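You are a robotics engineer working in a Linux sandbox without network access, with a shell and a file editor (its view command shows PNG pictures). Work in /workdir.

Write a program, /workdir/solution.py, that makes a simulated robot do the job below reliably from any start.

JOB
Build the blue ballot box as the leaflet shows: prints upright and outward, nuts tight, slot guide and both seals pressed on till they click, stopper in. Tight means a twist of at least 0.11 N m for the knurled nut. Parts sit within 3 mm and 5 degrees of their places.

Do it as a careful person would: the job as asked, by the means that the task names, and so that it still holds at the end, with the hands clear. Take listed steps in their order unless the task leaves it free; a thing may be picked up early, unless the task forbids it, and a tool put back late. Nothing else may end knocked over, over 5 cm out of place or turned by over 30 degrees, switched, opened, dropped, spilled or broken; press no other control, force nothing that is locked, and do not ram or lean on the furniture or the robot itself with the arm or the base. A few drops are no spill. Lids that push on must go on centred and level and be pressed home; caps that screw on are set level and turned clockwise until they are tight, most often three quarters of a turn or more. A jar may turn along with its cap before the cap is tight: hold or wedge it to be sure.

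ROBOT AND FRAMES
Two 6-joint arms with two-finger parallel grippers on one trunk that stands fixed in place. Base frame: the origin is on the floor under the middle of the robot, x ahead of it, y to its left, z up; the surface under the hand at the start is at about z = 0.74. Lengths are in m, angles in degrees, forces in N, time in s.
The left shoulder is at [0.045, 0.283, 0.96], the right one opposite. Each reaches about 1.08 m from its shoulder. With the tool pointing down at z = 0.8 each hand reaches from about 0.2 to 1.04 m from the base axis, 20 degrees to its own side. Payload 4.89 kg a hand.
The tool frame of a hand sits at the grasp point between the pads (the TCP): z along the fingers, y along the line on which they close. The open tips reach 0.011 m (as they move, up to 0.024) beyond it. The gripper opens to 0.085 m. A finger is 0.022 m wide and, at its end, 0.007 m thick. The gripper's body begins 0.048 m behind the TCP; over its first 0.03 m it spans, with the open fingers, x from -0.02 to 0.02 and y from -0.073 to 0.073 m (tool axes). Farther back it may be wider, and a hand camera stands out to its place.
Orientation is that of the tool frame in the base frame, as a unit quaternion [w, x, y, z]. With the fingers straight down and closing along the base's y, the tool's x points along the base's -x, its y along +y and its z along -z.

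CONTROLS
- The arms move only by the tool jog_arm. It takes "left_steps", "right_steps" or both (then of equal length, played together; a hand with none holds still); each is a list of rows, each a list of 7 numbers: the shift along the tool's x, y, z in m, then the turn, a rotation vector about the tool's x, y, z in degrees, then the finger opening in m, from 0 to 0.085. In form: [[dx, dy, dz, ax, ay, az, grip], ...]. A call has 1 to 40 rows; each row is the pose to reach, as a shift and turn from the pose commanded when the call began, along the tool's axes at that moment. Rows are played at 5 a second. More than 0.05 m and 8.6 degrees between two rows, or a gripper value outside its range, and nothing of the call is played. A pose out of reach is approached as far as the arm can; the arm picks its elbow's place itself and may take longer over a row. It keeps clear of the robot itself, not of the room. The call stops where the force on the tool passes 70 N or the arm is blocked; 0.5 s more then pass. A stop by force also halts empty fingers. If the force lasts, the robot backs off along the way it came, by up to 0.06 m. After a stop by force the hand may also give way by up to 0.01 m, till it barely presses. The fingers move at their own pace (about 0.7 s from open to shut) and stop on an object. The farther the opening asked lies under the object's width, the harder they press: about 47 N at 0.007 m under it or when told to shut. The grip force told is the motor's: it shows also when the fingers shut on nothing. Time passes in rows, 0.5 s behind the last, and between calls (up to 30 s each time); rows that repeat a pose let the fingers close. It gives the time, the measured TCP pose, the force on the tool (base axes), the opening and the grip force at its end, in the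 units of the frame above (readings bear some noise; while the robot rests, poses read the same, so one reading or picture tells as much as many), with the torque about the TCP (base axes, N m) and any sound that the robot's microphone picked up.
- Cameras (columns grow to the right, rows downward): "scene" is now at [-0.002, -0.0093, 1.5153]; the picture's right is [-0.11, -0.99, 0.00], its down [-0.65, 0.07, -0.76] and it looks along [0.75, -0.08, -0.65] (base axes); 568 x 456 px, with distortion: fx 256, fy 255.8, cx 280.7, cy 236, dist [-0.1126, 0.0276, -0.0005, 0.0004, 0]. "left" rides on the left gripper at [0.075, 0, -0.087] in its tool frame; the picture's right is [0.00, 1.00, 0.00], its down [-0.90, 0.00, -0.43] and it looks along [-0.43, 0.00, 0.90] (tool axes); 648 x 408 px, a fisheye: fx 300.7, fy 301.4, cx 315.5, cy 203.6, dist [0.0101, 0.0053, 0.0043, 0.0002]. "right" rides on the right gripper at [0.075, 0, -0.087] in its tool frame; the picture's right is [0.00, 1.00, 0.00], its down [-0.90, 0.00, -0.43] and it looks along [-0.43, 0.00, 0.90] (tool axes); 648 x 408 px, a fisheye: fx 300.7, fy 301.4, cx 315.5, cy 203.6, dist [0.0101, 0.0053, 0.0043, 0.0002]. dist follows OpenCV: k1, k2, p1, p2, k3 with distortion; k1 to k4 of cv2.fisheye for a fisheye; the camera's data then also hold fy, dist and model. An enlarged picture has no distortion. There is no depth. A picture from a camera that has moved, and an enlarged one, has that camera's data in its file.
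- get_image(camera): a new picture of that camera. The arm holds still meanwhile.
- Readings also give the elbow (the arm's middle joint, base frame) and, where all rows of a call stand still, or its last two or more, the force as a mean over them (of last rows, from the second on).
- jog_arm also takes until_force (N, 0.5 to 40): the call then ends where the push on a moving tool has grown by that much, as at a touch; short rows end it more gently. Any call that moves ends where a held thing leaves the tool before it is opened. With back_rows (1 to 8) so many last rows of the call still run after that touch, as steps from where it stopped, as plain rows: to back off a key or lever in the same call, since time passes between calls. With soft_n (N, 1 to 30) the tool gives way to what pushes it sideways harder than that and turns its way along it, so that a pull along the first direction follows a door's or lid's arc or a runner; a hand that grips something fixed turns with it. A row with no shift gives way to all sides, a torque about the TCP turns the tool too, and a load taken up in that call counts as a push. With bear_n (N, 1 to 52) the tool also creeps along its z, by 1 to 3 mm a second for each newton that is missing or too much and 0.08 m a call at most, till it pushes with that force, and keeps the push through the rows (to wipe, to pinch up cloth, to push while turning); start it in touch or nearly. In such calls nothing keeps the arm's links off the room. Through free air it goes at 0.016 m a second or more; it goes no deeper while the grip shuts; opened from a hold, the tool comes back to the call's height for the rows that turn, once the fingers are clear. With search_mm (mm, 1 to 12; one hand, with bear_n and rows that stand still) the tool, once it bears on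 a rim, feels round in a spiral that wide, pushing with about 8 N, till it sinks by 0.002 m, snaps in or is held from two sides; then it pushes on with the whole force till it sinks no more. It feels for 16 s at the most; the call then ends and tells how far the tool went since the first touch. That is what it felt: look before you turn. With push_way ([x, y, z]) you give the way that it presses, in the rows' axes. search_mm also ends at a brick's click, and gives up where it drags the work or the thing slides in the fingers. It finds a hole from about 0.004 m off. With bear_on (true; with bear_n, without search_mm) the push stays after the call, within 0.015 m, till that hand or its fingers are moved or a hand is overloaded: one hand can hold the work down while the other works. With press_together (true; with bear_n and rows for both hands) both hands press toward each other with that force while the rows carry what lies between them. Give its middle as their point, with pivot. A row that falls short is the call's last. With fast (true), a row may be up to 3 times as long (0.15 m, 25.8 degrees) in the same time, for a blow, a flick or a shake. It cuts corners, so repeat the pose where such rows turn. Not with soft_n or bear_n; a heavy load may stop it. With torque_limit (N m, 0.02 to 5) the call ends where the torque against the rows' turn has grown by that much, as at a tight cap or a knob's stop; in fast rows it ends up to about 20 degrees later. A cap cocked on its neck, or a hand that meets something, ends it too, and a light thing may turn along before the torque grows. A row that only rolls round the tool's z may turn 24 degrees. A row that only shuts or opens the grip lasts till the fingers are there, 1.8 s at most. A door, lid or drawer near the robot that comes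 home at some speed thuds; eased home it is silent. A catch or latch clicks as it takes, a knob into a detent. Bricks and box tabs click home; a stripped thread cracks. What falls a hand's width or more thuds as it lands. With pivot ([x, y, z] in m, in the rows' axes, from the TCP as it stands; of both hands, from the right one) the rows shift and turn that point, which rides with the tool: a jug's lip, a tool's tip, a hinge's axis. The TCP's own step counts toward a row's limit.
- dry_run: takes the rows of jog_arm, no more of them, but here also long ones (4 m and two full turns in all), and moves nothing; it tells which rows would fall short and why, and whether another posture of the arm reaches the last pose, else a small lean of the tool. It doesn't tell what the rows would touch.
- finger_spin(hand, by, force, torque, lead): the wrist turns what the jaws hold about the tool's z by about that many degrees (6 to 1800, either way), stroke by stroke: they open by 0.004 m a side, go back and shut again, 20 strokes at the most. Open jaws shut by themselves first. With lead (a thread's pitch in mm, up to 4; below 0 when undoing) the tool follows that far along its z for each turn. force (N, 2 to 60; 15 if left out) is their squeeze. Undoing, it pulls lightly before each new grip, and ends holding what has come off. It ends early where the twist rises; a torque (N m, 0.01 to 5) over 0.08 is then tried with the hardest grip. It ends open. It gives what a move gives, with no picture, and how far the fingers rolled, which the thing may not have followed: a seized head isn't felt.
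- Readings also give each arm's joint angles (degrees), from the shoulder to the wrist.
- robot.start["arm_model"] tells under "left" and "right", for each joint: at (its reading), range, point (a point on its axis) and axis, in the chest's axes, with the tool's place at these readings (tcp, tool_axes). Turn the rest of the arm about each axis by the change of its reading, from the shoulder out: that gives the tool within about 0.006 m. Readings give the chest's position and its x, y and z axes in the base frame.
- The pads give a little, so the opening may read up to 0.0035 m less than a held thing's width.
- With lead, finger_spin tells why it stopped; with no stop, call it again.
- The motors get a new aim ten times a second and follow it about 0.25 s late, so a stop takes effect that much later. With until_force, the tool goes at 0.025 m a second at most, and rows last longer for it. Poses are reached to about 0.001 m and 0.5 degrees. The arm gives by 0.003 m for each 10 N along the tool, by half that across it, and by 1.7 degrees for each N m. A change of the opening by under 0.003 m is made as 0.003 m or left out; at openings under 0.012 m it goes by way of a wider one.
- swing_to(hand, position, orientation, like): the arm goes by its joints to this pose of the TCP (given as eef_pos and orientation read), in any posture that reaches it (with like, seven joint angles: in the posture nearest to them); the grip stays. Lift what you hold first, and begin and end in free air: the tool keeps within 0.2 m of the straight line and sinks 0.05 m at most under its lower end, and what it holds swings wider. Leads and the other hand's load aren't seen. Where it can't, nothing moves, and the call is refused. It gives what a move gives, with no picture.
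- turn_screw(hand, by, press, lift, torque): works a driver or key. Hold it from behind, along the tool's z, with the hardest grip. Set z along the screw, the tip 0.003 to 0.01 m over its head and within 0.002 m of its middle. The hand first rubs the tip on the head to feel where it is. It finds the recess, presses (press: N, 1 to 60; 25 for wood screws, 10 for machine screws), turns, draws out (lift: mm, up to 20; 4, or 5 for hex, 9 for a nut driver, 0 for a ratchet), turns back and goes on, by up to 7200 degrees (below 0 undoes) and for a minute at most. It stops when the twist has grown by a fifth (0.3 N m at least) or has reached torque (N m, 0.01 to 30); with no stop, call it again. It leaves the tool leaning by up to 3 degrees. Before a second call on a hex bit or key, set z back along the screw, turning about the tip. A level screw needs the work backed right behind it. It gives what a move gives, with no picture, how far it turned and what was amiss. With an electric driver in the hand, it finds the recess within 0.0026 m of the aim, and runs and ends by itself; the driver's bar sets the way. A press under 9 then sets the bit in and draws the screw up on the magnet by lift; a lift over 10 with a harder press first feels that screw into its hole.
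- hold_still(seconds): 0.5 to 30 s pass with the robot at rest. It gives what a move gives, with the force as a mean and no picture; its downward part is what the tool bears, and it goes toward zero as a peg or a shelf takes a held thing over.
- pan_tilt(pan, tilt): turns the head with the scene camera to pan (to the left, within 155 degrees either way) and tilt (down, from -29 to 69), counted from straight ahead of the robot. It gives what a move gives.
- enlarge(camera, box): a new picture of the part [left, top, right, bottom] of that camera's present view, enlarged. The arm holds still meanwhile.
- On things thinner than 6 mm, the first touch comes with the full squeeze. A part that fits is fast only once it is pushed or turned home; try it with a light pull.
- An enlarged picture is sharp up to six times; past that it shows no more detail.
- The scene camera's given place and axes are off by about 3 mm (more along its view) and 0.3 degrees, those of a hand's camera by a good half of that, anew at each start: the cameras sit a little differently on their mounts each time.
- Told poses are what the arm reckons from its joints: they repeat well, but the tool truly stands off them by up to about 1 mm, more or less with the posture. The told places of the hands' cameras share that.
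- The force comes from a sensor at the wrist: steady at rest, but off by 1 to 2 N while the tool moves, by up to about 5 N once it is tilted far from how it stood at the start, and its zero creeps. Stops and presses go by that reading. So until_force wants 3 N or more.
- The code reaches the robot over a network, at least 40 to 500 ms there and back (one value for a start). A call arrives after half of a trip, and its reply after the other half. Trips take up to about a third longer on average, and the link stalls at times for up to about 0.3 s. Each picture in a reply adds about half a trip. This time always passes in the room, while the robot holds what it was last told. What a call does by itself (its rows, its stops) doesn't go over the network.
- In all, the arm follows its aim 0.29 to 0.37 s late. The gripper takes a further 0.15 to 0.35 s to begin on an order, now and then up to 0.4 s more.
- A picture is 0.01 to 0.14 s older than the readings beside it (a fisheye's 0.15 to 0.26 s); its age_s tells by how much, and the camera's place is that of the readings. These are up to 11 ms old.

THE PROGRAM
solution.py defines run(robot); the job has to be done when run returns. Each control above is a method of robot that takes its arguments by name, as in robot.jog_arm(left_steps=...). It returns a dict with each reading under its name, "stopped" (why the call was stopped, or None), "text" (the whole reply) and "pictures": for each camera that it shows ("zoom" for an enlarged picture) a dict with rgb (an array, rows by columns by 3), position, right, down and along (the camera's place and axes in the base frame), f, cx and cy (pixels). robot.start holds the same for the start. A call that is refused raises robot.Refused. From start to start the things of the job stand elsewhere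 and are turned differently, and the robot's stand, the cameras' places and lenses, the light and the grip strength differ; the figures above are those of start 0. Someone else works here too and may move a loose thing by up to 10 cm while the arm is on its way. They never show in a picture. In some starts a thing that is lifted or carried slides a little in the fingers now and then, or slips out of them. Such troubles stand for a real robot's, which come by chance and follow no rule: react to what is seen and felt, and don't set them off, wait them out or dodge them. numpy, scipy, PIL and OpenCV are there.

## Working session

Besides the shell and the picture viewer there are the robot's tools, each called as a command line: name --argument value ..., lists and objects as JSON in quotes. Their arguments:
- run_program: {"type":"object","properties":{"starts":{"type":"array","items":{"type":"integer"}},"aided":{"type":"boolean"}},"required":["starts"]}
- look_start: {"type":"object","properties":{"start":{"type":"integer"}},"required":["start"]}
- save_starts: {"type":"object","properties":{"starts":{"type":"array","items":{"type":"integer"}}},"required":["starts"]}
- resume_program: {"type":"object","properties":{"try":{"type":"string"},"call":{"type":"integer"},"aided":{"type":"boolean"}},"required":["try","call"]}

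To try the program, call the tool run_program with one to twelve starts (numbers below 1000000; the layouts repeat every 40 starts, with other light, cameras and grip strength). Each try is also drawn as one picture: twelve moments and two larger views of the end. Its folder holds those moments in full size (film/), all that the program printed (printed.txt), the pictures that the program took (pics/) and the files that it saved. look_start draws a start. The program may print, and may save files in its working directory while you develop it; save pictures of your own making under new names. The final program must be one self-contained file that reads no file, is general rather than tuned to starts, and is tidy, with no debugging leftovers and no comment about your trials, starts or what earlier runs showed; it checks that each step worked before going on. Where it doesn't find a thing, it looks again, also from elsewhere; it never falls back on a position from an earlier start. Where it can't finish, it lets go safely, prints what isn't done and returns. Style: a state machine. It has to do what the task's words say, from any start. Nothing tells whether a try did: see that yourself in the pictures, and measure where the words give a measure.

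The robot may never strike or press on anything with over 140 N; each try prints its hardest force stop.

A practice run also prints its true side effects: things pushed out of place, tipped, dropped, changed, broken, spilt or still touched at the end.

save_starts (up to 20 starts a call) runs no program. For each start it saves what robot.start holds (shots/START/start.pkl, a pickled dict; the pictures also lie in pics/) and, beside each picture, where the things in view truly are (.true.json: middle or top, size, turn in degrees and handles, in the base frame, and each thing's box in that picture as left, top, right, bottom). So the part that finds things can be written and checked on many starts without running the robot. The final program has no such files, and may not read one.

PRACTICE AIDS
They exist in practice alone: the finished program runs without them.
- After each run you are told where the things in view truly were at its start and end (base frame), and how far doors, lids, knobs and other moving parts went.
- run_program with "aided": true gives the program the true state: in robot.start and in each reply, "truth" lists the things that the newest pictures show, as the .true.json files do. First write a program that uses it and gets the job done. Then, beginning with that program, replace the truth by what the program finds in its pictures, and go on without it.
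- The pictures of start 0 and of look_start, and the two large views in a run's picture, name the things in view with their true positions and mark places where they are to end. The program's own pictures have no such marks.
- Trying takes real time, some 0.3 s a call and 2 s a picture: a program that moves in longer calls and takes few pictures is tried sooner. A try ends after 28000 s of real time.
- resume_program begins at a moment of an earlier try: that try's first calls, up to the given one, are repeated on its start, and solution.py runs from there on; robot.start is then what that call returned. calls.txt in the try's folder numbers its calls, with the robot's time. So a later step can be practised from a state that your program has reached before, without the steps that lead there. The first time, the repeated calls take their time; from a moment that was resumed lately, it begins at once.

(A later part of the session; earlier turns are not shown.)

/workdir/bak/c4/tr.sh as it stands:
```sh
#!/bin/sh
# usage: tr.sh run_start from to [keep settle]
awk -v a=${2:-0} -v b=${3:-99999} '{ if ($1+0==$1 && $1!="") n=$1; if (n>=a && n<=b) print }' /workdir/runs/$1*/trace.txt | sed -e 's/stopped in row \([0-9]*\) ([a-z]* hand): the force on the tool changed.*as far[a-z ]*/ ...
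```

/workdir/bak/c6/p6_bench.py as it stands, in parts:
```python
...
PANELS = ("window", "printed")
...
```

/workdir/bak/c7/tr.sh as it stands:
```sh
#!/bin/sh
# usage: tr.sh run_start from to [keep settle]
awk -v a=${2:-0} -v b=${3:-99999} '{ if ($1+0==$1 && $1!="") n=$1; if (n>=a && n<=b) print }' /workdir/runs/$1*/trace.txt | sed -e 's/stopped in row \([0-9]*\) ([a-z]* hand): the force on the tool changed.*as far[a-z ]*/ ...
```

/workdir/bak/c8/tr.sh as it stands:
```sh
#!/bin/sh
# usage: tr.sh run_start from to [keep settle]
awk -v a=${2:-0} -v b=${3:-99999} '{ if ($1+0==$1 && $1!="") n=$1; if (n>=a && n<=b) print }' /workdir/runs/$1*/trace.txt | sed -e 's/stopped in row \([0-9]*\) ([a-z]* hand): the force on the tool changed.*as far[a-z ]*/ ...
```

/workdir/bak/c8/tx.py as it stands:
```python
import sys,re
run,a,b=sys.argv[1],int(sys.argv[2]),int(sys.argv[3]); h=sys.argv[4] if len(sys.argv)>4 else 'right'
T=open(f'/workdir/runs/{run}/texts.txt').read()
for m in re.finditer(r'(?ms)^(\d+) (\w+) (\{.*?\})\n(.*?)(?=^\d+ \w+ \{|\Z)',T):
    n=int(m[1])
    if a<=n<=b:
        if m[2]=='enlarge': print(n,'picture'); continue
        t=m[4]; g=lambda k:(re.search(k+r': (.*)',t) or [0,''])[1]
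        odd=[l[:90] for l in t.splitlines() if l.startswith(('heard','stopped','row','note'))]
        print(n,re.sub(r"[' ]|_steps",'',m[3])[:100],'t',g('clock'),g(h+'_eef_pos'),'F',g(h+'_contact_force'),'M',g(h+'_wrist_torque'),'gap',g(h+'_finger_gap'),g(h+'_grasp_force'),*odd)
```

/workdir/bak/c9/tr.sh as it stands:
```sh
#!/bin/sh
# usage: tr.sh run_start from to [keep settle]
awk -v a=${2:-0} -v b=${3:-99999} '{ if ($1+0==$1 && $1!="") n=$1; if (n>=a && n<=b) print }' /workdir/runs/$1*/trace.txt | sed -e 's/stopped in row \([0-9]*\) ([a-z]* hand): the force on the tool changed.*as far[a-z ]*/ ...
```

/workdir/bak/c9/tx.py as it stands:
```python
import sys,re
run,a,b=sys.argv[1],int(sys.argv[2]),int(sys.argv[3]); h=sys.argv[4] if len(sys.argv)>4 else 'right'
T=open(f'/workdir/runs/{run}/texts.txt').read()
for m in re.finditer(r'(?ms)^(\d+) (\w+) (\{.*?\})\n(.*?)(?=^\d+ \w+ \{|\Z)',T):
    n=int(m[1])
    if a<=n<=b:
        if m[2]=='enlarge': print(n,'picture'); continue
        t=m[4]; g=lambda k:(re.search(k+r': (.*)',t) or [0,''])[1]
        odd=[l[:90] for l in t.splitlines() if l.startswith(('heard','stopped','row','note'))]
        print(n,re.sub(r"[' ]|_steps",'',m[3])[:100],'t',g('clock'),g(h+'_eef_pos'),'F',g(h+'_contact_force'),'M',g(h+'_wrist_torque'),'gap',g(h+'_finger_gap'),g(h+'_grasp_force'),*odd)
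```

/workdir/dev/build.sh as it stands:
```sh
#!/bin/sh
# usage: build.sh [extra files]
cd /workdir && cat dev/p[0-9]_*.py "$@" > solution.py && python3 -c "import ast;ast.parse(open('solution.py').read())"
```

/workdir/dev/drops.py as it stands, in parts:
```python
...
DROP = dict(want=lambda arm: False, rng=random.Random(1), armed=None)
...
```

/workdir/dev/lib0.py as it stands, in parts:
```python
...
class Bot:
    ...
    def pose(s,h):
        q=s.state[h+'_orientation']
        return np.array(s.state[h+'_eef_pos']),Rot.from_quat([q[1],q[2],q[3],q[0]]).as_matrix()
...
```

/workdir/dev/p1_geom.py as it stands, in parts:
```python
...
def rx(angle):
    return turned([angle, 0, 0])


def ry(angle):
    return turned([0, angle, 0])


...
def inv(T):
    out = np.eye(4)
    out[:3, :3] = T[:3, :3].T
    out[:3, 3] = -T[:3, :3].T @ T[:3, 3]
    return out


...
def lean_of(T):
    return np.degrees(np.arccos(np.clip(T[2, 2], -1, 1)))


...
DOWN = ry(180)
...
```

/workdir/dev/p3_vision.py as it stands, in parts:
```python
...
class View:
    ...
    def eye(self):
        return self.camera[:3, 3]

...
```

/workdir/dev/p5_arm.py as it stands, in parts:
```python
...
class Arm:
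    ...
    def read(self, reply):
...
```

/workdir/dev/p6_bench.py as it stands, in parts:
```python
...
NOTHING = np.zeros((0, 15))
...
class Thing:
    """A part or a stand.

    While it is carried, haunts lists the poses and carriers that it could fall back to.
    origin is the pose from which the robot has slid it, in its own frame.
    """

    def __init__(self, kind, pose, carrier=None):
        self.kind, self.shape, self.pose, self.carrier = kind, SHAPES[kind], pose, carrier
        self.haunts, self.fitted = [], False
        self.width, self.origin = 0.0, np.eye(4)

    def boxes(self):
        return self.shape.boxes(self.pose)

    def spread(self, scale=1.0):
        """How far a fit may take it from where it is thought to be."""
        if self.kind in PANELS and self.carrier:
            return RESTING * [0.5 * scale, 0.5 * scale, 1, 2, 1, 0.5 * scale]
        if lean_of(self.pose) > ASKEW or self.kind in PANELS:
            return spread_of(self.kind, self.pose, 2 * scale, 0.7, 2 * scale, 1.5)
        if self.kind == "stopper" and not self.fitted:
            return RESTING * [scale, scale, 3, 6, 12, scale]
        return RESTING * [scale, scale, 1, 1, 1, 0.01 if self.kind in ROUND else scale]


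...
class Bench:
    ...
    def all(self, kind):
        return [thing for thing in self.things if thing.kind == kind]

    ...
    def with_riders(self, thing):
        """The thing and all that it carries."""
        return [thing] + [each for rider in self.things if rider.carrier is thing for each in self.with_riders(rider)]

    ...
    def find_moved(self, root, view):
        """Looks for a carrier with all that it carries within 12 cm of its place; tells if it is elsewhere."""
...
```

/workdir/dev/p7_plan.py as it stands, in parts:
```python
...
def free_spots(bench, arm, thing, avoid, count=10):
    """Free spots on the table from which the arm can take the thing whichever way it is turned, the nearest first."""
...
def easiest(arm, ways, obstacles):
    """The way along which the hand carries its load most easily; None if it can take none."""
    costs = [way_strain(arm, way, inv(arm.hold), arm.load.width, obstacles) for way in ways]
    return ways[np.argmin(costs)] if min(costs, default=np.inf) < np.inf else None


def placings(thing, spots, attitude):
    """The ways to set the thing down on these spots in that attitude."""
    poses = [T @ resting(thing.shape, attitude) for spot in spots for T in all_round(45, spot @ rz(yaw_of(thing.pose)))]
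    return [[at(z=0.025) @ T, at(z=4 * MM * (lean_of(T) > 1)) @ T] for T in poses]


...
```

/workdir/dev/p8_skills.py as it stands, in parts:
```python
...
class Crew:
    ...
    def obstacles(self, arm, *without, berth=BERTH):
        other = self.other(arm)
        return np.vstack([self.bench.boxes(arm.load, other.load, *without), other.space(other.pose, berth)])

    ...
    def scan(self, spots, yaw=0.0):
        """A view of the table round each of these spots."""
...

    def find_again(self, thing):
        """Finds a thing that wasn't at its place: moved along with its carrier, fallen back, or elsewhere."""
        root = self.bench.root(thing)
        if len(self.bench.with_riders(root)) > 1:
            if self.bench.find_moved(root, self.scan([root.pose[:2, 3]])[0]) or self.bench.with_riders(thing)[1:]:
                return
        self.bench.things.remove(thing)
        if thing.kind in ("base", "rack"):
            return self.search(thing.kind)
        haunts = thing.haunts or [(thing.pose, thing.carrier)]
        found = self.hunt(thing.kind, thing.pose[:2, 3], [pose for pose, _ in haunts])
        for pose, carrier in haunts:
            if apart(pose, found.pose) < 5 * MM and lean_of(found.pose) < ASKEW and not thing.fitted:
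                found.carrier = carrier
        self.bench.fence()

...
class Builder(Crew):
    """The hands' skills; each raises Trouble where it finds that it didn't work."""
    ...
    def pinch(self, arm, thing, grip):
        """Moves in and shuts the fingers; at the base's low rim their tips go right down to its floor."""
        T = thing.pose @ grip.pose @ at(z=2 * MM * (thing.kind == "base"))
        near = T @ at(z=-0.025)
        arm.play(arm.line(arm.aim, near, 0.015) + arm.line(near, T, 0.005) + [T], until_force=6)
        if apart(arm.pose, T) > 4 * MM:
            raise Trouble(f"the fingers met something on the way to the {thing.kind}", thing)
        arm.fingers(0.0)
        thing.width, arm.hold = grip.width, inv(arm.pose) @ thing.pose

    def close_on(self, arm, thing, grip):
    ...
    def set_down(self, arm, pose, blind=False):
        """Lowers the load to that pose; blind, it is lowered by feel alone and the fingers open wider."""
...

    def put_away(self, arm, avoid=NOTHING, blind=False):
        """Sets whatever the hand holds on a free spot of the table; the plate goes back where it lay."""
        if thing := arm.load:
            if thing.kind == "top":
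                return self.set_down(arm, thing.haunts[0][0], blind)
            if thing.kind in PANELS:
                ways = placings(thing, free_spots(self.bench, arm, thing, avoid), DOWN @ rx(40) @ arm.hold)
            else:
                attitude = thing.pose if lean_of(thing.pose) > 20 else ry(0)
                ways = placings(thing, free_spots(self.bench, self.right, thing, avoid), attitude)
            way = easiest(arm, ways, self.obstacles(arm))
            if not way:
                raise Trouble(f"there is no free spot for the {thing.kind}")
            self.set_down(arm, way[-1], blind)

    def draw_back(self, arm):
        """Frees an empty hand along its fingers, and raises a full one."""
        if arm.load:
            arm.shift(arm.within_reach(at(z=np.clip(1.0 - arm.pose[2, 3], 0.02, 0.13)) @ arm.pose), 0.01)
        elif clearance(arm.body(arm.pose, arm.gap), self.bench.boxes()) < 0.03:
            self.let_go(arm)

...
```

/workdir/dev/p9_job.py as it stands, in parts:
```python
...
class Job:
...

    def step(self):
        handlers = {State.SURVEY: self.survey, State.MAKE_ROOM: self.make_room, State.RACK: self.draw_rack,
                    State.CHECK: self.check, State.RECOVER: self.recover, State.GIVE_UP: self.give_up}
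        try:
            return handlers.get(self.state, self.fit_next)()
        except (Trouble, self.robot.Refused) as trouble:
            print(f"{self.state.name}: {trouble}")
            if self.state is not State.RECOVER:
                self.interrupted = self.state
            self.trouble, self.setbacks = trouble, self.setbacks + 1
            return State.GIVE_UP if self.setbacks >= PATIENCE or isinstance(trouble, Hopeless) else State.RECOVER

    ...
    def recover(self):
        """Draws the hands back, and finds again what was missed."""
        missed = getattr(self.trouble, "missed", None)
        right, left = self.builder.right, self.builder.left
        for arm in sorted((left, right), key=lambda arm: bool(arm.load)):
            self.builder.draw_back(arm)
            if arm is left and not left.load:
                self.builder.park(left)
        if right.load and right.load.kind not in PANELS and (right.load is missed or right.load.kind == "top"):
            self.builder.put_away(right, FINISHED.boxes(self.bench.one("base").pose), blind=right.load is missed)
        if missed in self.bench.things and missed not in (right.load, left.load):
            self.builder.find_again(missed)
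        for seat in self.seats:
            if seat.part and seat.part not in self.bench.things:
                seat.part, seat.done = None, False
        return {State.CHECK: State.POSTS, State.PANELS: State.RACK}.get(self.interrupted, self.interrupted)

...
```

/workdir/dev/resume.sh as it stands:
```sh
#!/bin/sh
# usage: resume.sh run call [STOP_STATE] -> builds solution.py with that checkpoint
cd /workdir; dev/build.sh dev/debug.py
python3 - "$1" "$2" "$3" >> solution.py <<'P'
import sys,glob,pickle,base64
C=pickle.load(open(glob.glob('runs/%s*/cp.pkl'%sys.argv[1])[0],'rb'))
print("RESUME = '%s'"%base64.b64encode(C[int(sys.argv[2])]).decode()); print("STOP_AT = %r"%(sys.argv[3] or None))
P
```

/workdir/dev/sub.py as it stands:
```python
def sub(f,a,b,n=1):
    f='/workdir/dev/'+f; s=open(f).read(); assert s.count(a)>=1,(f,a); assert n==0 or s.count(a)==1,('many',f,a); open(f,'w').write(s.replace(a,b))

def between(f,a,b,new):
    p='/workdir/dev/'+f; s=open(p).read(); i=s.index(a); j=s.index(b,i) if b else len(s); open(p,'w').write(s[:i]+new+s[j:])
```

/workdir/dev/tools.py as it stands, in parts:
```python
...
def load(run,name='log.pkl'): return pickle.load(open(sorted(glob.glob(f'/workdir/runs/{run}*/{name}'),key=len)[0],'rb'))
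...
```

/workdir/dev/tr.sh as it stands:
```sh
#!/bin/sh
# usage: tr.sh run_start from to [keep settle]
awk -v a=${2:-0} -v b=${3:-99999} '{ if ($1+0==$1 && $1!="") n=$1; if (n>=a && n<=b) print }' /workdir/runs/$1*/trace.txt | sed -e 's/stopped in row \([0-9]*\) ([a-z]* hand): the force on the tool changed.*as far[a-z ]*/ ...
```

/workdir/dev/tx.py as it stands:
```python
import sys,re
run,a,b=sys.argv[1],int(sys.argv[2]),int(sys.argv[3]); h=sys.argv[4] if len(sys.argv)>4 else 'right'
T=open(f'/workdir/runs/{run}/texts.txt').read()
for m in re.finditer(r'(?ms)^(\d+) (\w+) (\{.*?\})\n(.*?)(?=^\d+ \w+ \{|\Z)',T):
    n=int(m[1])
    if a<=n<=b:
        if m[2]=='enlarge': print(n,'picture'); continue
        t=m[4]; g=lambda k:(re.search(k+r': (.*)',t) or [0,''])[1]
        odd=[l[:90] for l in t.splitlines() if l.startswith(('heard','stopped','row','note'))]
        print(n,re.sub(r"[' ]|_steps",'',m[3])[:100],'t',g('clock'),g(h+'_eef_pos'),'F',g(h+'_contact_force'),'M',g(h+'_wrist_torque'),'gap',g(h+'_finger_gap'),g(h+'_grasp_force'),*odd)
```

resume_program --try "029_start143" --call 226

```text
start 143: the program ran to its end; ended at 891 s after 82 calls; force stops 0; side effects: none; picture: runs/030_start143/film.png
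truly, at the start (base frame, m): ballot box base middle [0.779, -0.125, 0.816], turned 85.0 degrees; corner post middle [0.671, 0.223, 0.805], turned -71.0 degrees; corner post middle [0.689, 0.17, 0.805], turned -71.0 degrees; corner post middle [0.707, 0.117, 0.805], turned -71.0 degrees; corner post middle [0.725, 0.064, 0.805], turned -71.0 degrees; window panel middle [0.817, 0.088, 0.803], turned -85.0 degrees; window panel middle [0.852, 0.091, 0.803], turned -85.0 degrees; printed panel middle [0.888, 0.094, 0.803], turned -85.0 degrees; printed panel middle [0.924, 0.097, 0.803], turned -85.0 degrees; ballot box top plate middle [0.961, -0.514, 0.76], turned -152.0 degrees; slot stopper middle [0.63, -0.415, 0.754], turned 97.0 degrees; slot guide middle [0.731, -0.32, 0.749], turned -103.0 degrees; knurled nut middle [0.635, -0.259, 0.747], turned 76.0 degrees; red seal middle [0.731, -0.597, 0.748], turned 155.0 degrees; knurled nut middle [0.816, -0.305, 0.747], turned 148.0 degrees; red seal middle [0.793, -0.362, 0.748], turned -151.0 degrees
truly, at the end (base frame, m): ballot box base middle [0.78, -0.099, 0.816], turned 79.0 degrees; corner post middle [0.861, -0.023, 0.805], turned -101.0 degrees; corner post middle [0.7, -0.176, 0.805], turned -103.0 degrees; corner post middle [0.827, -0.199, 0.805], turned 83.0 degrees; corner post middle [0.733, 0.001, 0.805], turned -101.0 degrees; window panel middle [0.796, -0.011, 0.805], turned 169.0 degrees; window panel middle [0.763, -0.188, 0.805], turned 170.0 degrees; printed panel middle [0.888, 0.094, 0.803], turned -85.0 degrees; printed panel middle [0.924, 0.097, 0.803], turned -85.0 degrees; ballot box top plate middle [0.961, -0.514, 0.76], turned -152.0 degrees; slot stopper middle [0.63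, -0.415, 0.754], turned 97.0 degrees; slot guide middle [0.731, -0.32, 0.749], turned -103.0 degrees; knurled nut middle [0.635, -0.259, 0.747], turned 76.0 degrees; red seal middle [0.731, -0.597, 0.748], turned 155.0 degrees; knurled nut middle [0.816, -0.305, 0.747], turned 148.0 degrees; red seal middle [0.793, -0.362, 0.748], turned -151.0 degrees
RECOVER: the window has left the fingers
PANELS: the window has been moved
PANELS: the fingers met something on the way to the window
PANELS: the fingers met something on the way to the window
PANELS: the window isn't where it was
PANELS: the window has been moved
PANELS: the window has been moved
PANELS: the fingers met something on the way to the window
Not done: 1 x window, 2 x printed, 1 x top, 4 x nut, 2 x seal, 1 x guide, 1 x stopper
 308  891.2 end wall 458 cpu 101
```

```bash
cd /workdir && dev/tr.sh 030_start143 226 320 | grep -v "== RACK" | cut -c1-170 | head -80
```

```text
 226 0.0 == RECOVER wall 91 cpu 0
 228 597.1 TROUBLE the window has left the fingers | check_load < arrive < shift < draw_back < recover < step
 228 597.1 == RECOVER wall 97 cpu 0
 232 606.6 find_again window
 232 606.6 hunt window [0.7787 -0.1065]
 235 611.8 fallen window ['v0'] hints 1 1.48 0.7944 -0.2137 0.7496 yaw 173.21 lean 22.73 cpu 11.2
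 235 611.8 inspect window 0.7944 -0.2137 0.7496 yaw 173.21 lean 22.73
 242 638.3 fallen window ['v1', 'v2', 'v3'] hints 1 0.41 0.7607 -0.1985 0.7507 yaw 169.24 lean 6.97 cpu 12.6
 242 638.3 inspect -> 0.7607 -0.1985 0.7507 yaw 169.24 lean 6.97
 242 638.3 hunt -> 0.7607 -0.1985 0.7507 yaw 169.24 lean 6.97
 242 638.3 == PANELS wall 156 cpu 24
 244 656.6 stand_by left window at 0.7607 -0.1985 0.7507 yaw 169.24 lean 6.97 tilt 45 spare 7
 246 661.5 see v4 window [0.28, 0.59] [-0.8 11.7 -2.3] [6.3 -4. -4.1]
 246 661.5 TROUBLE the window has been moved | update < stand_by < take_up < pass_panel < fetch < fit < fit_next < step
 246 661.5 == RECOVER wall 175 cpu 26
 247 667.9 == PANELS wall 180 cpu 26
 247 667.9 stand_by left window at 0.7599 -0.1868 0.7484 yaw 165.04 lean 2.37 tilt 47 spare 7
 250 674.0 see v5 window [0.45, 0.72] [3.2 -1.7 0.2] [-0.2 -0.5 1.7]
 251 678.3 ! left row 5 (left hand): touch [0.5 -0.3 0.3] z 0.8780 gap 0.0101
 251 678.3 TROUBLE the fingers met something on the way to the window | pinch < take_up < pass_panel < fetch < fit < fit_next < step
 251 678.3 == RECOVER wall 192 cpu 27
 255 688.0 find_again window
 255 688.0 hunt window [0.7631 -0.1885]
 257 691.4 fallen window ['v6'] hints 1 0.76 0.7649 -0.1768 0.7385 yaw -9.98 lean 5.54 cpu 8.8
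 257 691.4 inspect window 0.7649 -0.1768 0.7385 yaw -9.98 lean 5.54
 264 714.7 fallen window ['v7', 'v8', 'v9'] hints 2 0.69 0.7692 -0.1870 0.7501 yaw 169.77 lean 0.06 cpu 12.7
 264 714.7 inspect -> 0.7692 -0.1870 0.7501 yaw 169.77 lean 0.06
 264 714.7 hunt -> 0.7692 -0.1870 0.7501 yaw 169.77 lean 0.06
 264 714.7 == PANELS wall 247 cpu 49
 265 731.9 stand_by left window at 0.7692 -0.1870 0.7501 yaw 169.77 lean 0.06 tilt 44 spare 7
 267 736.8 see v10 window [0.35, 0.37] [-0.4 0.1 -0.3] [0.1 -0. 0. ]
 268 741.1 ! left row 5 (left hand): touch [0.4 -0.5 3.6] z 0.8854 gap 0.0101
 268 741.1 TROUBLE the fingers met something on the way to the window | pinch < take_up < pass_panel < fetch < fit < fit_next < step
 268 741.1 == RECOVER wall 271 cpu 51
 272 750.8 find_again window
 272 750.8 hunt window [0.7688 -0.187 ]
 274 754.2 fallen window ['v11'] hints 1 0.90 0.7660 -0.1864 0.7489 yaw 169.58 lean 0.63 cpu 8.5
 274 754.2 inspect window 0.7660 -0.1864 0.7489 yaw 169.58 lean 0.63
 281 777.0 fallen window ['v12', 'v13', 'v14'] hints 2 0.62 0.7696 -0.1849 0.7502 yaw 169.63 lean 1.12 cpu 12.3
 281 777.0 inspect -> 0.7696 -0.1849 0.7502 yaw 169.63 lean 1.12
 281 777.0 hunt -> 0.7696 -0.1849 0.7502 yaw 169.63 lean 1.12
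 281 777.0 == PANELS wall 327 cpu 72
 282 793.8 stand_by left window at 0.7696 -0.1849 0.7502 yaw 169.63 lean 1.12 tilt 44 spare 7
 284 798.7 see v15 window [0.41, 0.48] NONE
 284 798.7 TROUBLE the window isn't where it was | update < stand_by < take_up < pass_panel < fetch < fit < fit_next < step
 284 798.7 == RECOVER wall 346 cpu 74
 285 805.0 find_again window
 285 805.0 hunt window [0.7696 -0.1849]
 287 808.4 fallen window ['v16'] hints 1 0.88 0.7795 -0.1883 0.7392 yaw 169.24 lean 6.50 cpu 9.1
 287 808.4 inspect window 0.7795 -0.1883 0.7392 yaw 169.24 lean 6.50
 294 832.5 fallen window ['v17', 'v18', 'v19'] hints 2 0.57 0.7696 -0.1872 0.7502 yaw 169.86 lean 0.14 cpu 12.9
 294 832.5 inspect -> 0.7696 -0.1872 0.7502 yaw 169.86 lean 0.14
 294 832.5 hunt -> 0.7696 -0.1872 0.7502 yaw 169.86 lean 0.14
 294 832.5 == PANELS wall 396 cpu 96
 295 849.9 stand_by left window at 0.7696 -0.1872 0.7502 yaw 169.86 lean 0.14 tilt 44 spare 7
 297 854.8 see v20 window [0.45, 0.54] [-0.7 8.5 0.1] [0.4 1.9 4.7]
 297 854.8 TROUBLE the window has been moved | update < stand_by < take_up < pass_panel < fetch < fit < fit_next < step
 297 854.8 == RECOVER wall 414 cpu 98
 298 861.3 == PANELS wall 420 cpu 98
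 298 861.3 stand_by left window at 0.7689 -0.1786 0.7503 yaw 174.52 lean 2.00 tilt 45 spare 11
 300 866.2 see v21 window [0.4, 0.49] [10.6 -0.3 0.1] [-0.4 1.1 -4.9]
 300 866.2 TROUBLE the window has been moved | update < stand_by < take_up < pass_panel < fetch < fit < fit_next < step
 300 866.2 == RECOVER wall 426 cpu 99
 301 872.6 == PANELS wall 431 cpu 99
 301 872.6 stand_by left window at 0.7795 -0.1789 0.7505 yaw 169.55 lean 3.11 tilt 44 spare 11
 303 877.5 see v22 window [0.73, 0.51] [-0. -3.9 0.8] [0.5 -2.2 2.2]
 304 881.7 ! left row 4 (left hand): touch [2.2 1.3 -0.4] z 0.8895 gap 0.0147
 304 881.7 TROUBLE the fingers met something on the way to the window | pinch < take_up < pass_panel < fetch < fit < fit_next < step
 304 881.7 == GIVE_UP wall 443 cpu 101
 308 891.2 end wall 458 cpu 101
```

View /workdir/runs/030_start143/film.png

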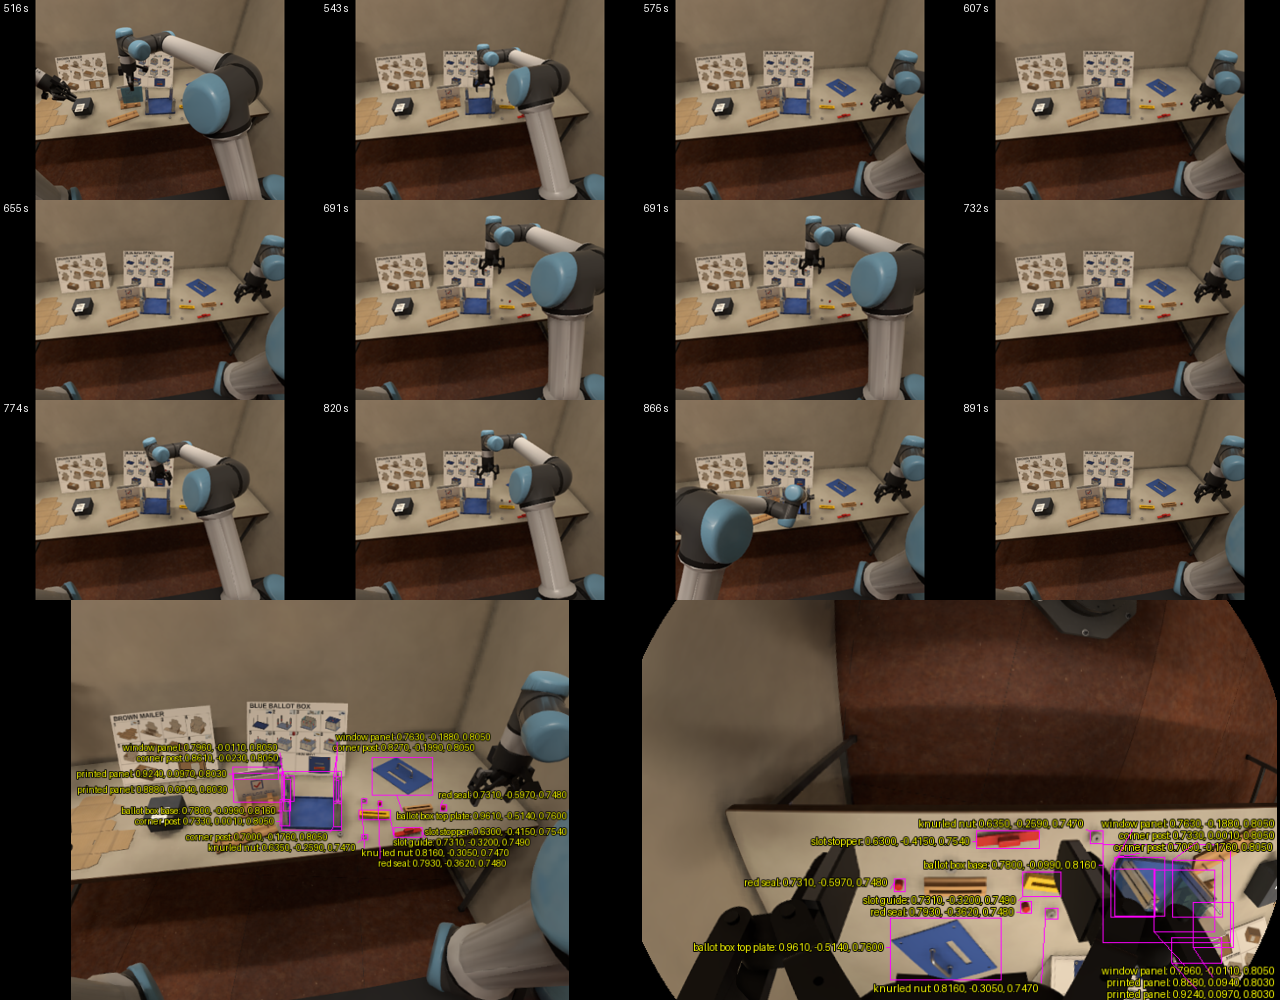

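```bash
cd /workdir && head -3 runs/029_start143/calls.txt | cut -c1-200; sed -n '200,230p' runs/029_start143/calls.txt | cut -c1-120; echo; sed -n '218,232p' runs/030_start143/calls.txt | cut -c1-120; python3 dev/tx.py 030_start143 227 229 | cut -c1-220 | head -40; python3 dev/lv.py 029_start143:0:r 029_start143:4 030_start143:0:r 030_start143:1:r 030_start143:2:r 030_start143:4
```

```text
1 2.6 s jog_arm
2 4.8 s jog_arm
3 5.0 s enlarge
200 504.5 s jog_arm
201 504.6 s enlarge
202 508.3 s jog_arm
203 509.9 s jog_arm
204 511.6 s jog_arm
205 513.6 s jog_arm
206 516.0 s jog_arm
207 519.6 s jog_arm
208 523.7 s jog_arm
209 525.5 s jog_arm
210 527.5 s jog_arm
211 529.1 s jog_arm
212 529.2 s enlarge
213 542.1 s jog_arm
214 542.2 s enlarge
215 547.2 s jog_arm
216 547.3 s enlarge
217 552.2 s jog_arm
218 553.4 s jog_arm
219 553.6 s enlarge
220 574.4 s jog_arm
221 579.2 s jog_arm
222 579.3 s enlarge
223 584.3 s jog_arm
224 585.9 s jog_arm
225 590.1 s jog_arm
226 591.4 s jog_arm
227 595.5 s jog_arm
228 597.4 s jog_arm
229 599.0 s jog_arm
230 600.9 s jog_arm

218 554.5 s jog_arm
219 554.6 s enlarge
220 575.4 s jog_arm
221 580.3 s jog_arm
222 580.4 s enlarge
223 584.8 s jog_arm
224 586.4 s jog_arm
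225 590.6 s jog_arm
226 591.8 s jog_arm
227 595.9 s jog_arm
228 597.1 s jog_arm
229 598.7 s jog_arm
230 600.7 s jog_arm
231 605.4 s jog_arm
232 606.6 s jog_arm
227 {left:(16,[0.0081,-0.0911,-0.0925,-0.1106,-0.0072,-0.2942,0.0])} t 595.9 [0.4503, -0.5004, 0.9911] F [0.0, 0.7, 0.2] M [-0.09, 0.0, 0.01] gap 0.0853 0.1
228 {left:(2,[-0.0003,0.0004,0.0145,0.2629,-0.0718,-0.4593,0.0])} t 597.1 [0.4503, -0.5003, 0.9911] F [-0.4, 0.7, 0.1] M [-0.1, -0.04, 0.01] gap 0.0853 0.0
229 {left:(2,[0.0,0.0,0.0,0.0,0.0,0.0,0.013])} t 598.7 [0.4503, -0.5003, 0.9911] F [0.1, 0.6, 0.6] M [-0.08, 0.03, 0.03] gap 0.0853 0.1
```

View /tmp/m.png

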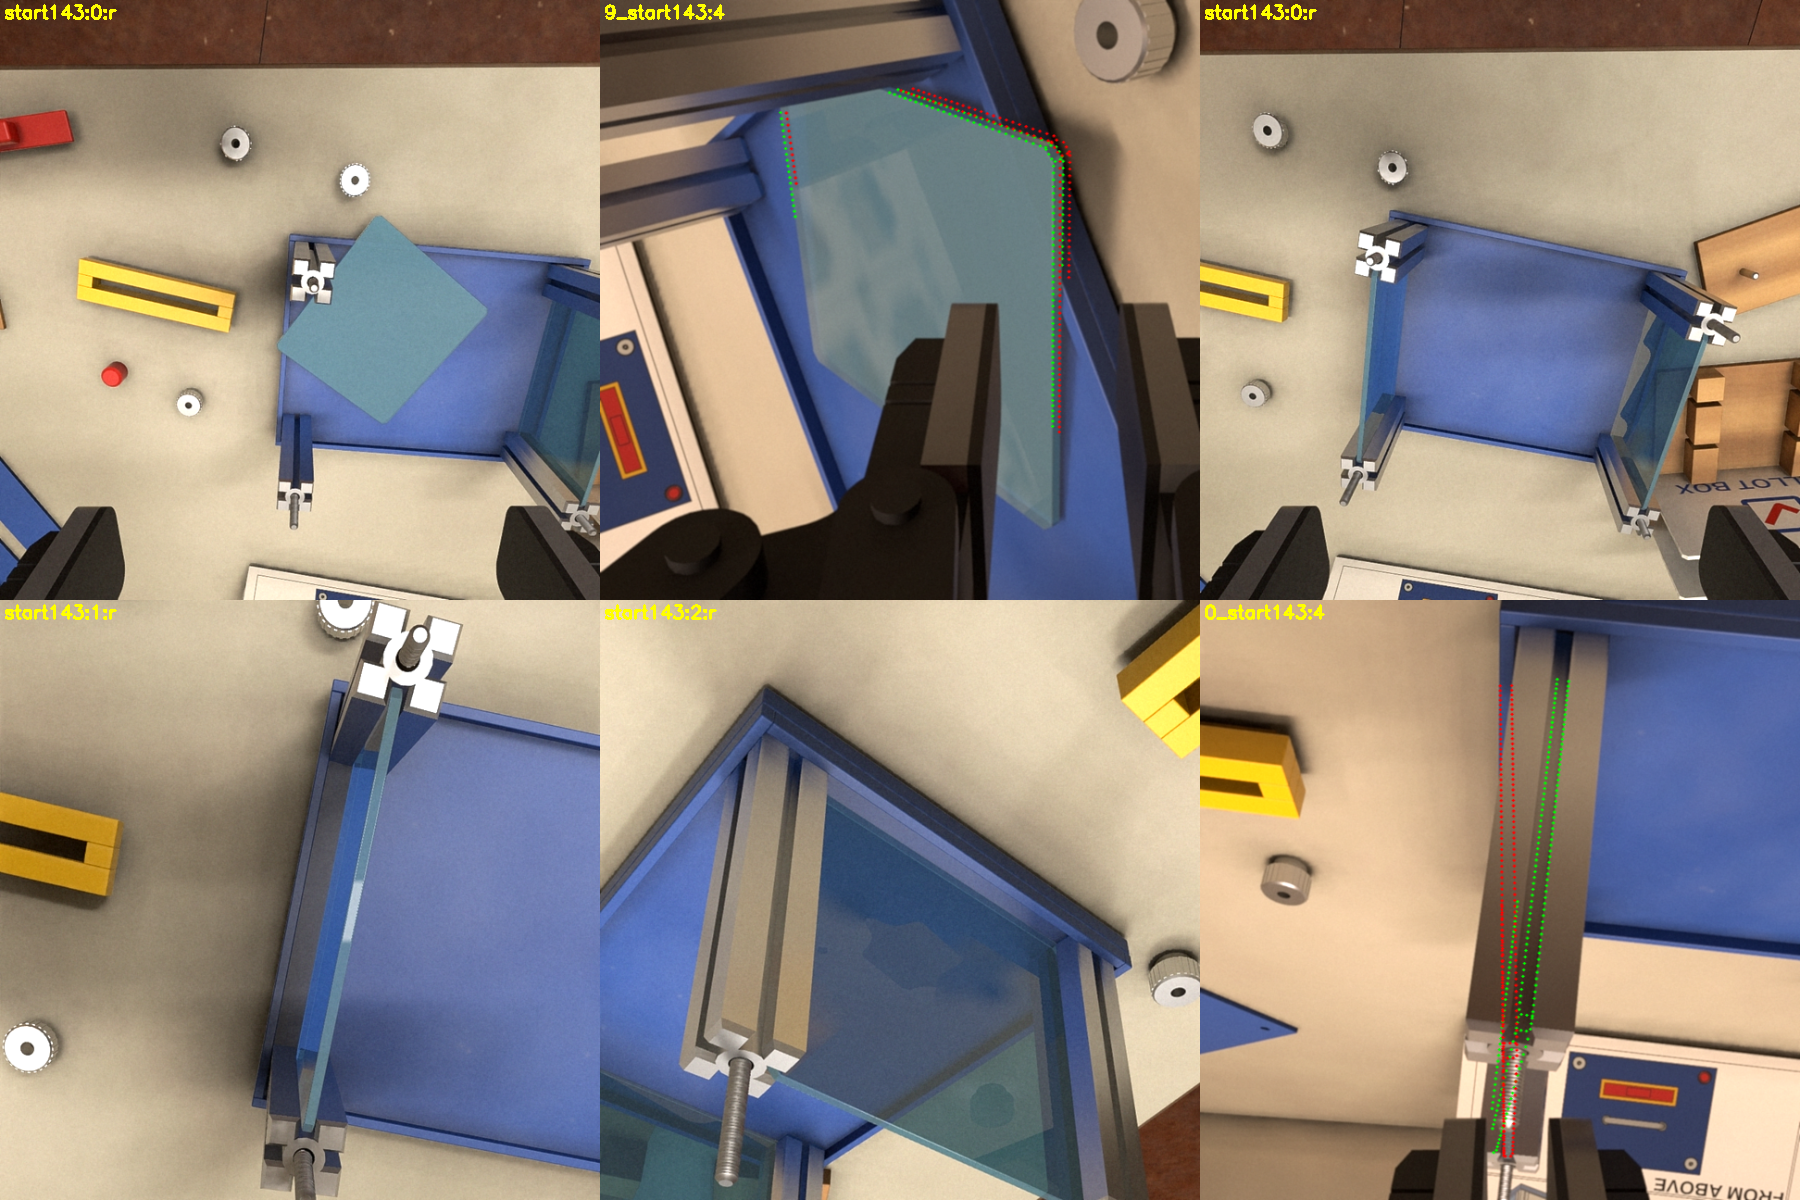

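```bash
cd /workdir && python3 - <<'P'
exec(open('/workdir/dev/sub.py').read())
between('p8_skills.py','    def put_away(self','    def draw_back(self','''    def put_away(self, arm, avoid=NOTHING, blind=False):
        """Sets whatever the hand holds on a free spot of the table, or else back where it came from."""
        if thing := arm.load:
            ways = []
            if thing.kind in PANELS:
                ways = placings(thing, free_spots(self.bench, arm, thing, avoid), DOWN @ rx(40) @ arm.hold)
            elif thing.kind != "top":
                attitude = thing.pose if lean_of(thing.pose) > 20 else ry(0)
                ways = placings(thing, free_spots(self.bench, self.right, thing, avoid), attitude)
            way = easiest(arm, ways, self.obstacles(arm))
            self.set_down(arm, way[-1] if way else thing.source, blind)

''')
sub('p8_skills.py','''        thing.width, arm.hold = grip.width, inv(arm.pose) @ thing.pose
''','''        thing.width, thing.source, arm.hold = grip.width, thing.pose, inv(arm.pose) @ thing.pose
''')
sub('p6_bench.py','''        self.width, self.origin = 0.0, np.eye(4)''','''        self.width, self.source, self.origin = 0.0, pose, np.eye(4)''')
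sub('p6_bench.py','''    While it is carried, haunts lists the poses and carriers that it could fall back to.
''','''    While it is carried, source is where it was taken from, and haunts lists the poses and carriers it could fall back to.
''')
sub('p8_skills.py','''    def find_again(self, thing):
        """Finds a thing that wasn't at its place: moved along with its carrier, fallen back, or elsewhere."""
        root = self.bench.root(thing)
        if len(self.bench.with_riders(root)) > 1:
            if self.bench.find_moved(root, self.scan([root.pose[:2, 3]])[0]) or self.bench.with_riders(thing)[1:]:
                return
''','''    def follow(self, carrier):
        """Looks whether a carrier has been moved with all that is on it, and tells if so."""
        return self.bench.find_moved(carrier, self.scan([carrier.pose[:2, 3]])[0])

    def find_again(self, thing):
        """Finds a thing that wasn't at its place: moved along with its carrier, fallen back, or elsewhere."""
        root = self.bench.root(thing)
        if self.bench.with_riders(root)[1:] and (self.follow(root) or self.bench.with_riders(thing)[1:]):
            return
''')
sub('p9_job.py','''        if missed in self.bench.things and missed not in (right.load, left.load):
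''','''        if self.setbacks % 2 == 0 and not right.load and not left.load:
            for base in self.bench.all("base"):
                self.builder.follow(base)
        if missed in self.bench.things and missed not in (right.load, left.load):
''')
P
grep -n "source" dev/p8_skills.py; dev/resume.sh 027_start143 207 TOP
```

```text
250:        thing.width, thing.source, arm.hold = grip.width, thing.pose, inv(arm.pose) @ thing.pose
330:            self.set_down(arm, way[-1] if way else thing.source, blind)
```

resume_program --try "027_start143" --call 207

```text
start 143: the program ran to its end; ended at 744 s after 79 calls; force stops 0; side effects: none; picture: runs/031_start143/film.png
truly, at the start (base frame, m): ballot box base middle [0.779, -0.125, 0.816], turned 85.0 degrees; corner post middle [0.671, 0.223, 0.805], turned -71.0 degrees; corner post middle [0.689, 0.17, 0.805], turned -71.0 degrees; corner post middle [0.707, 0.117, 0.805], turned -71.0 degrees; corner post middle [0.725, 0.064, 0.805], turned -71.0 degrees; window panel middle [0.817, 0.088, 0.803], turned -85.0 degrees; window panel middle [0.852, 0.091, 0.803], turned -85.0 degrees; printed panel middle [0.888, 0.094, 0.803], turned -85.0 degrees; printed panel middle [0.924, 0.097, 0.803], turned -85.0 degrees; ballot box top plate middle [0.961, -0.514, 0.76], turned -152.0 degrees; slot stopper middle [0.63, -0.415, 0.754], turned 97.0 degrees; slot guide middle [0.731, -0.32, 0.749], turned -103.0 degrees; knurled nut middle [0.635, -0.259, 0.747], turned 76.0 degrees; red seal middle [0.731, -0.597, 0.748], turned 155.0 degrees; knurled nut middle [0.816, -0.305, 0.747], turned 148.0 degrees; red seal middle [0.793, -0.362, 0.748], turned -151.0 degrees
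truly, at the end (base frame, m): 
 286  743.8 end wall 424 cpu 86
```

```bash
cd /workdir && dev/tr.sh 031_start143 207 320 | grep -v "== RACK" | cut -c1-170 | head -70
```

```text
 207 0.0 == RECOVER wall 8 cpu 0
 213 531.8 find_again window
 213 531.8 hunt window [0.7705 -0.2145]
 215 563.8 fallen window ['v1'] hints 1 1.06 0.7699 -0.2145 0.7494 yaw 175.78 lean 0.29 cpu 7.1
 215 563.8 inspect window 0.7699 -0.2145 0.7494 yaw 175.78 lean 0.29
 222 585.8 fallen window ['v2', 'v3', 'v4'] hints 2 0.58 0.7742 -0.2150 0.7505 yaw 175.87 lean 0.03 cpu 11.4
 222 585.8 inspect -> 0.7742 -0.2150 0.7505 yaw 175.87 lean 0.03
 222 585.8 hunt -> 0.7742 -0.2150 0.7505 yaw 175.87 lean 0.03
 222 585.8 == PANELS wall 130 cpu 62
 223 585.8 see v5 window [] [-0.8 -1.1 0.2] [-1.3 0.1 0.2]
 223 585.8 == PANELS wall 140 cpu 63
 223 585.8 stand_by left printed at 0.8878 0.0936 0.7480 yaw -85.42 lean 0.00 tilt 40 spare 14
 225 602.0 see v6 printed [0.75, 0.75] [0.4 0.4 -0. ] [-0. 0. 0.]
 227 609.2 pinch -> gap 0.0027
 231 617.9 see v7 other [] [-0.9 -0.5 -0.4] [-0.1 0.3 0. ]
 231 617.9 present -> 0.0120 0.7089 0.0487 0.9183 yaw -90.08 lean 0.50
 233 621.9 see v8 other [0.9] [0.3 -0. -0. ] [0. -0.1 0.2]
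 235 627.2 pinch -> gap 0.0032
 241 640.9 see v9 base [] [0.1 0.3 0.1] [0.1 0. -0. ]
 242 640.9 see v10 other [0.78, 0.78] [1.3 -0.1 -0. ] [0.1 0.9 -0.2]
 244 645.9 see v11 other [0.78] [-0.3 -0. 0.3] [0. -0. -0.3]
 244 645.9 see v11 other [0.75, 0.75] [0. 0. -1.7] [1.6 -0.1 -0. ]
 246 651.7 see v12 other [0.78, 0.78] [-2.2 0.2 -0. ] [-0.1 -1.3 0.4]
 248 653.9 see v13 other [0.77] [-0.2 0. 0.3] [0. 0. -0.3]
 248 653.9 see v13 other [0.79, 0.79] [0. 0.7 0.8] [0.1 -0. 0. ]
 252 670.0 ! right row 7 (right hand): touch [-0.3 1. 0.2] z 0.8646 gap 0.0027
 252 670.0 insert -> [-0.1 0.7 -0.1] [0. 0.1 -0.2] f [-0.3 1. 0.2]
 255 673.6 see v14 printed [] [-0.3 -0.1 0.3] [0.1 -0.3 -0.3]
 255 673.6 == PANELS wall 290 cpu 76
 255 673.6 stand_by left printed at 0.9237 0.0965 0.7480 yaw -85.42 lean 0.00 tilt 40 spare 14
 257 677.1 see v15 printed [0.72, 0.72] [0.1 0.2 -0. ] [-0. -0. 0.1]
 259 684.8 pinch -> gap 0.0027
 263 693.9 see v16 other [0.96] [-0.8 -0.9 -0.5] [-0.2 0.4 0.2]
 263 693.9 present -> 0.0120 0.7086 0.0485 0.9183 yaw -89.80 lean 0.46
 265 698.6 see v17 other [0.75, 0.75] [0.4 0. -0. ] [0. -0. 0.2]
 267 704.4 pinch -> gap 0.0027
 272 713.7 see v18 base [0.85] [-0.2 -0.2 0.2] [-0. 0. -0.3]
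 273 713.7 see v19 other [0.83, 0.83] [-0. 0. -0.] [-0. -0.1 -0. ]
 275 719.5 see v20 other [0.81] [0.1 0.1 0.2] [0. -0. -0.]
 275 719.5 see v20 other [0.83, 0.77] [0. 0.2 0.3] [0.3 -0. -0. ]
 283 740.2 ! right row 7 (right hand): touch [0. 0.4 0.8] z 0.8630 gap 0.0027
 283 740.2 insert -> [-0.3 0.6 0.3] [0.2 0. 0.1] f [0. 0.4 0.8]
 286 743.8 see v21 printed [] [-0.6 0.5 0. ] [0.1 0.3 0. ]
 286 743.8 == PANELS wall 424 cpu 86
 286 743.8 end wall 424 cpu 86
```

```bash
cd /workdir && cat > dev/want2.py <<'P'

_run, _pass = run, Builder.pass_panel
def run(robot):
    seed = int(abs(robot.start['right_eef_pos'][1]) * 1e4); DROP['rng'] = rng = random.Random(seed + 11)
    which, hand, count = rng.choice([0, 1, 2, 2, 3, 3]), rng.choice(['left', 'right', 'right']), collections.Counter()
    def want(arm):
        if arm.load.kind not in PANELS: return False
        count[arm.name] += 1
        return arm.name == hand and count[arm.name] - 1 == which
    def passing(s, kind):
        _pass(s, kind)
        if want(s.right): DROP['armed'] = s.right
    DROP['want'], Builder.pass_panel = want, passing
    _run(robot)
STOP_AT = 'TOP'
P
python3 - <<'P'
exec(open('/workdir/dev/sub.py').read())
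sub('p9_job.py','''        except (Trouble, self.robot.Refused) as trouble:
            print(f"{self.state.name}: {trouble}")''','''        except Exception as trouble:
            print(f"{self.state.name}: {trouble}")''')
sub('p9_job.py','''                except (Trouble, self.robot.Refused) as trouble:
                    print(trouble)''','''                except Exception as trouble:
                    print(trouble)''')
sub('p9_job.py','''    def step(self):
''','''    def step(self):
        """Does the present state's work; whatever goes wrong in it leads to RECOVER, and in the end to GIVE_UP."""
''')
P
dev/build.sh dev/debug.py dev/drops.py dev/want2.py; OMP_NUM_THREADS=1 python3 dev/fake.py 3 | tail -2 | cut -c1-150; dev/build.sh dev/debug.py dev/drops.py dev/want2.py
```

```text
The ballot box is built.
3 t 1132 calls 345 cpu 6 SLIDE:base(-12,-12,5)
```

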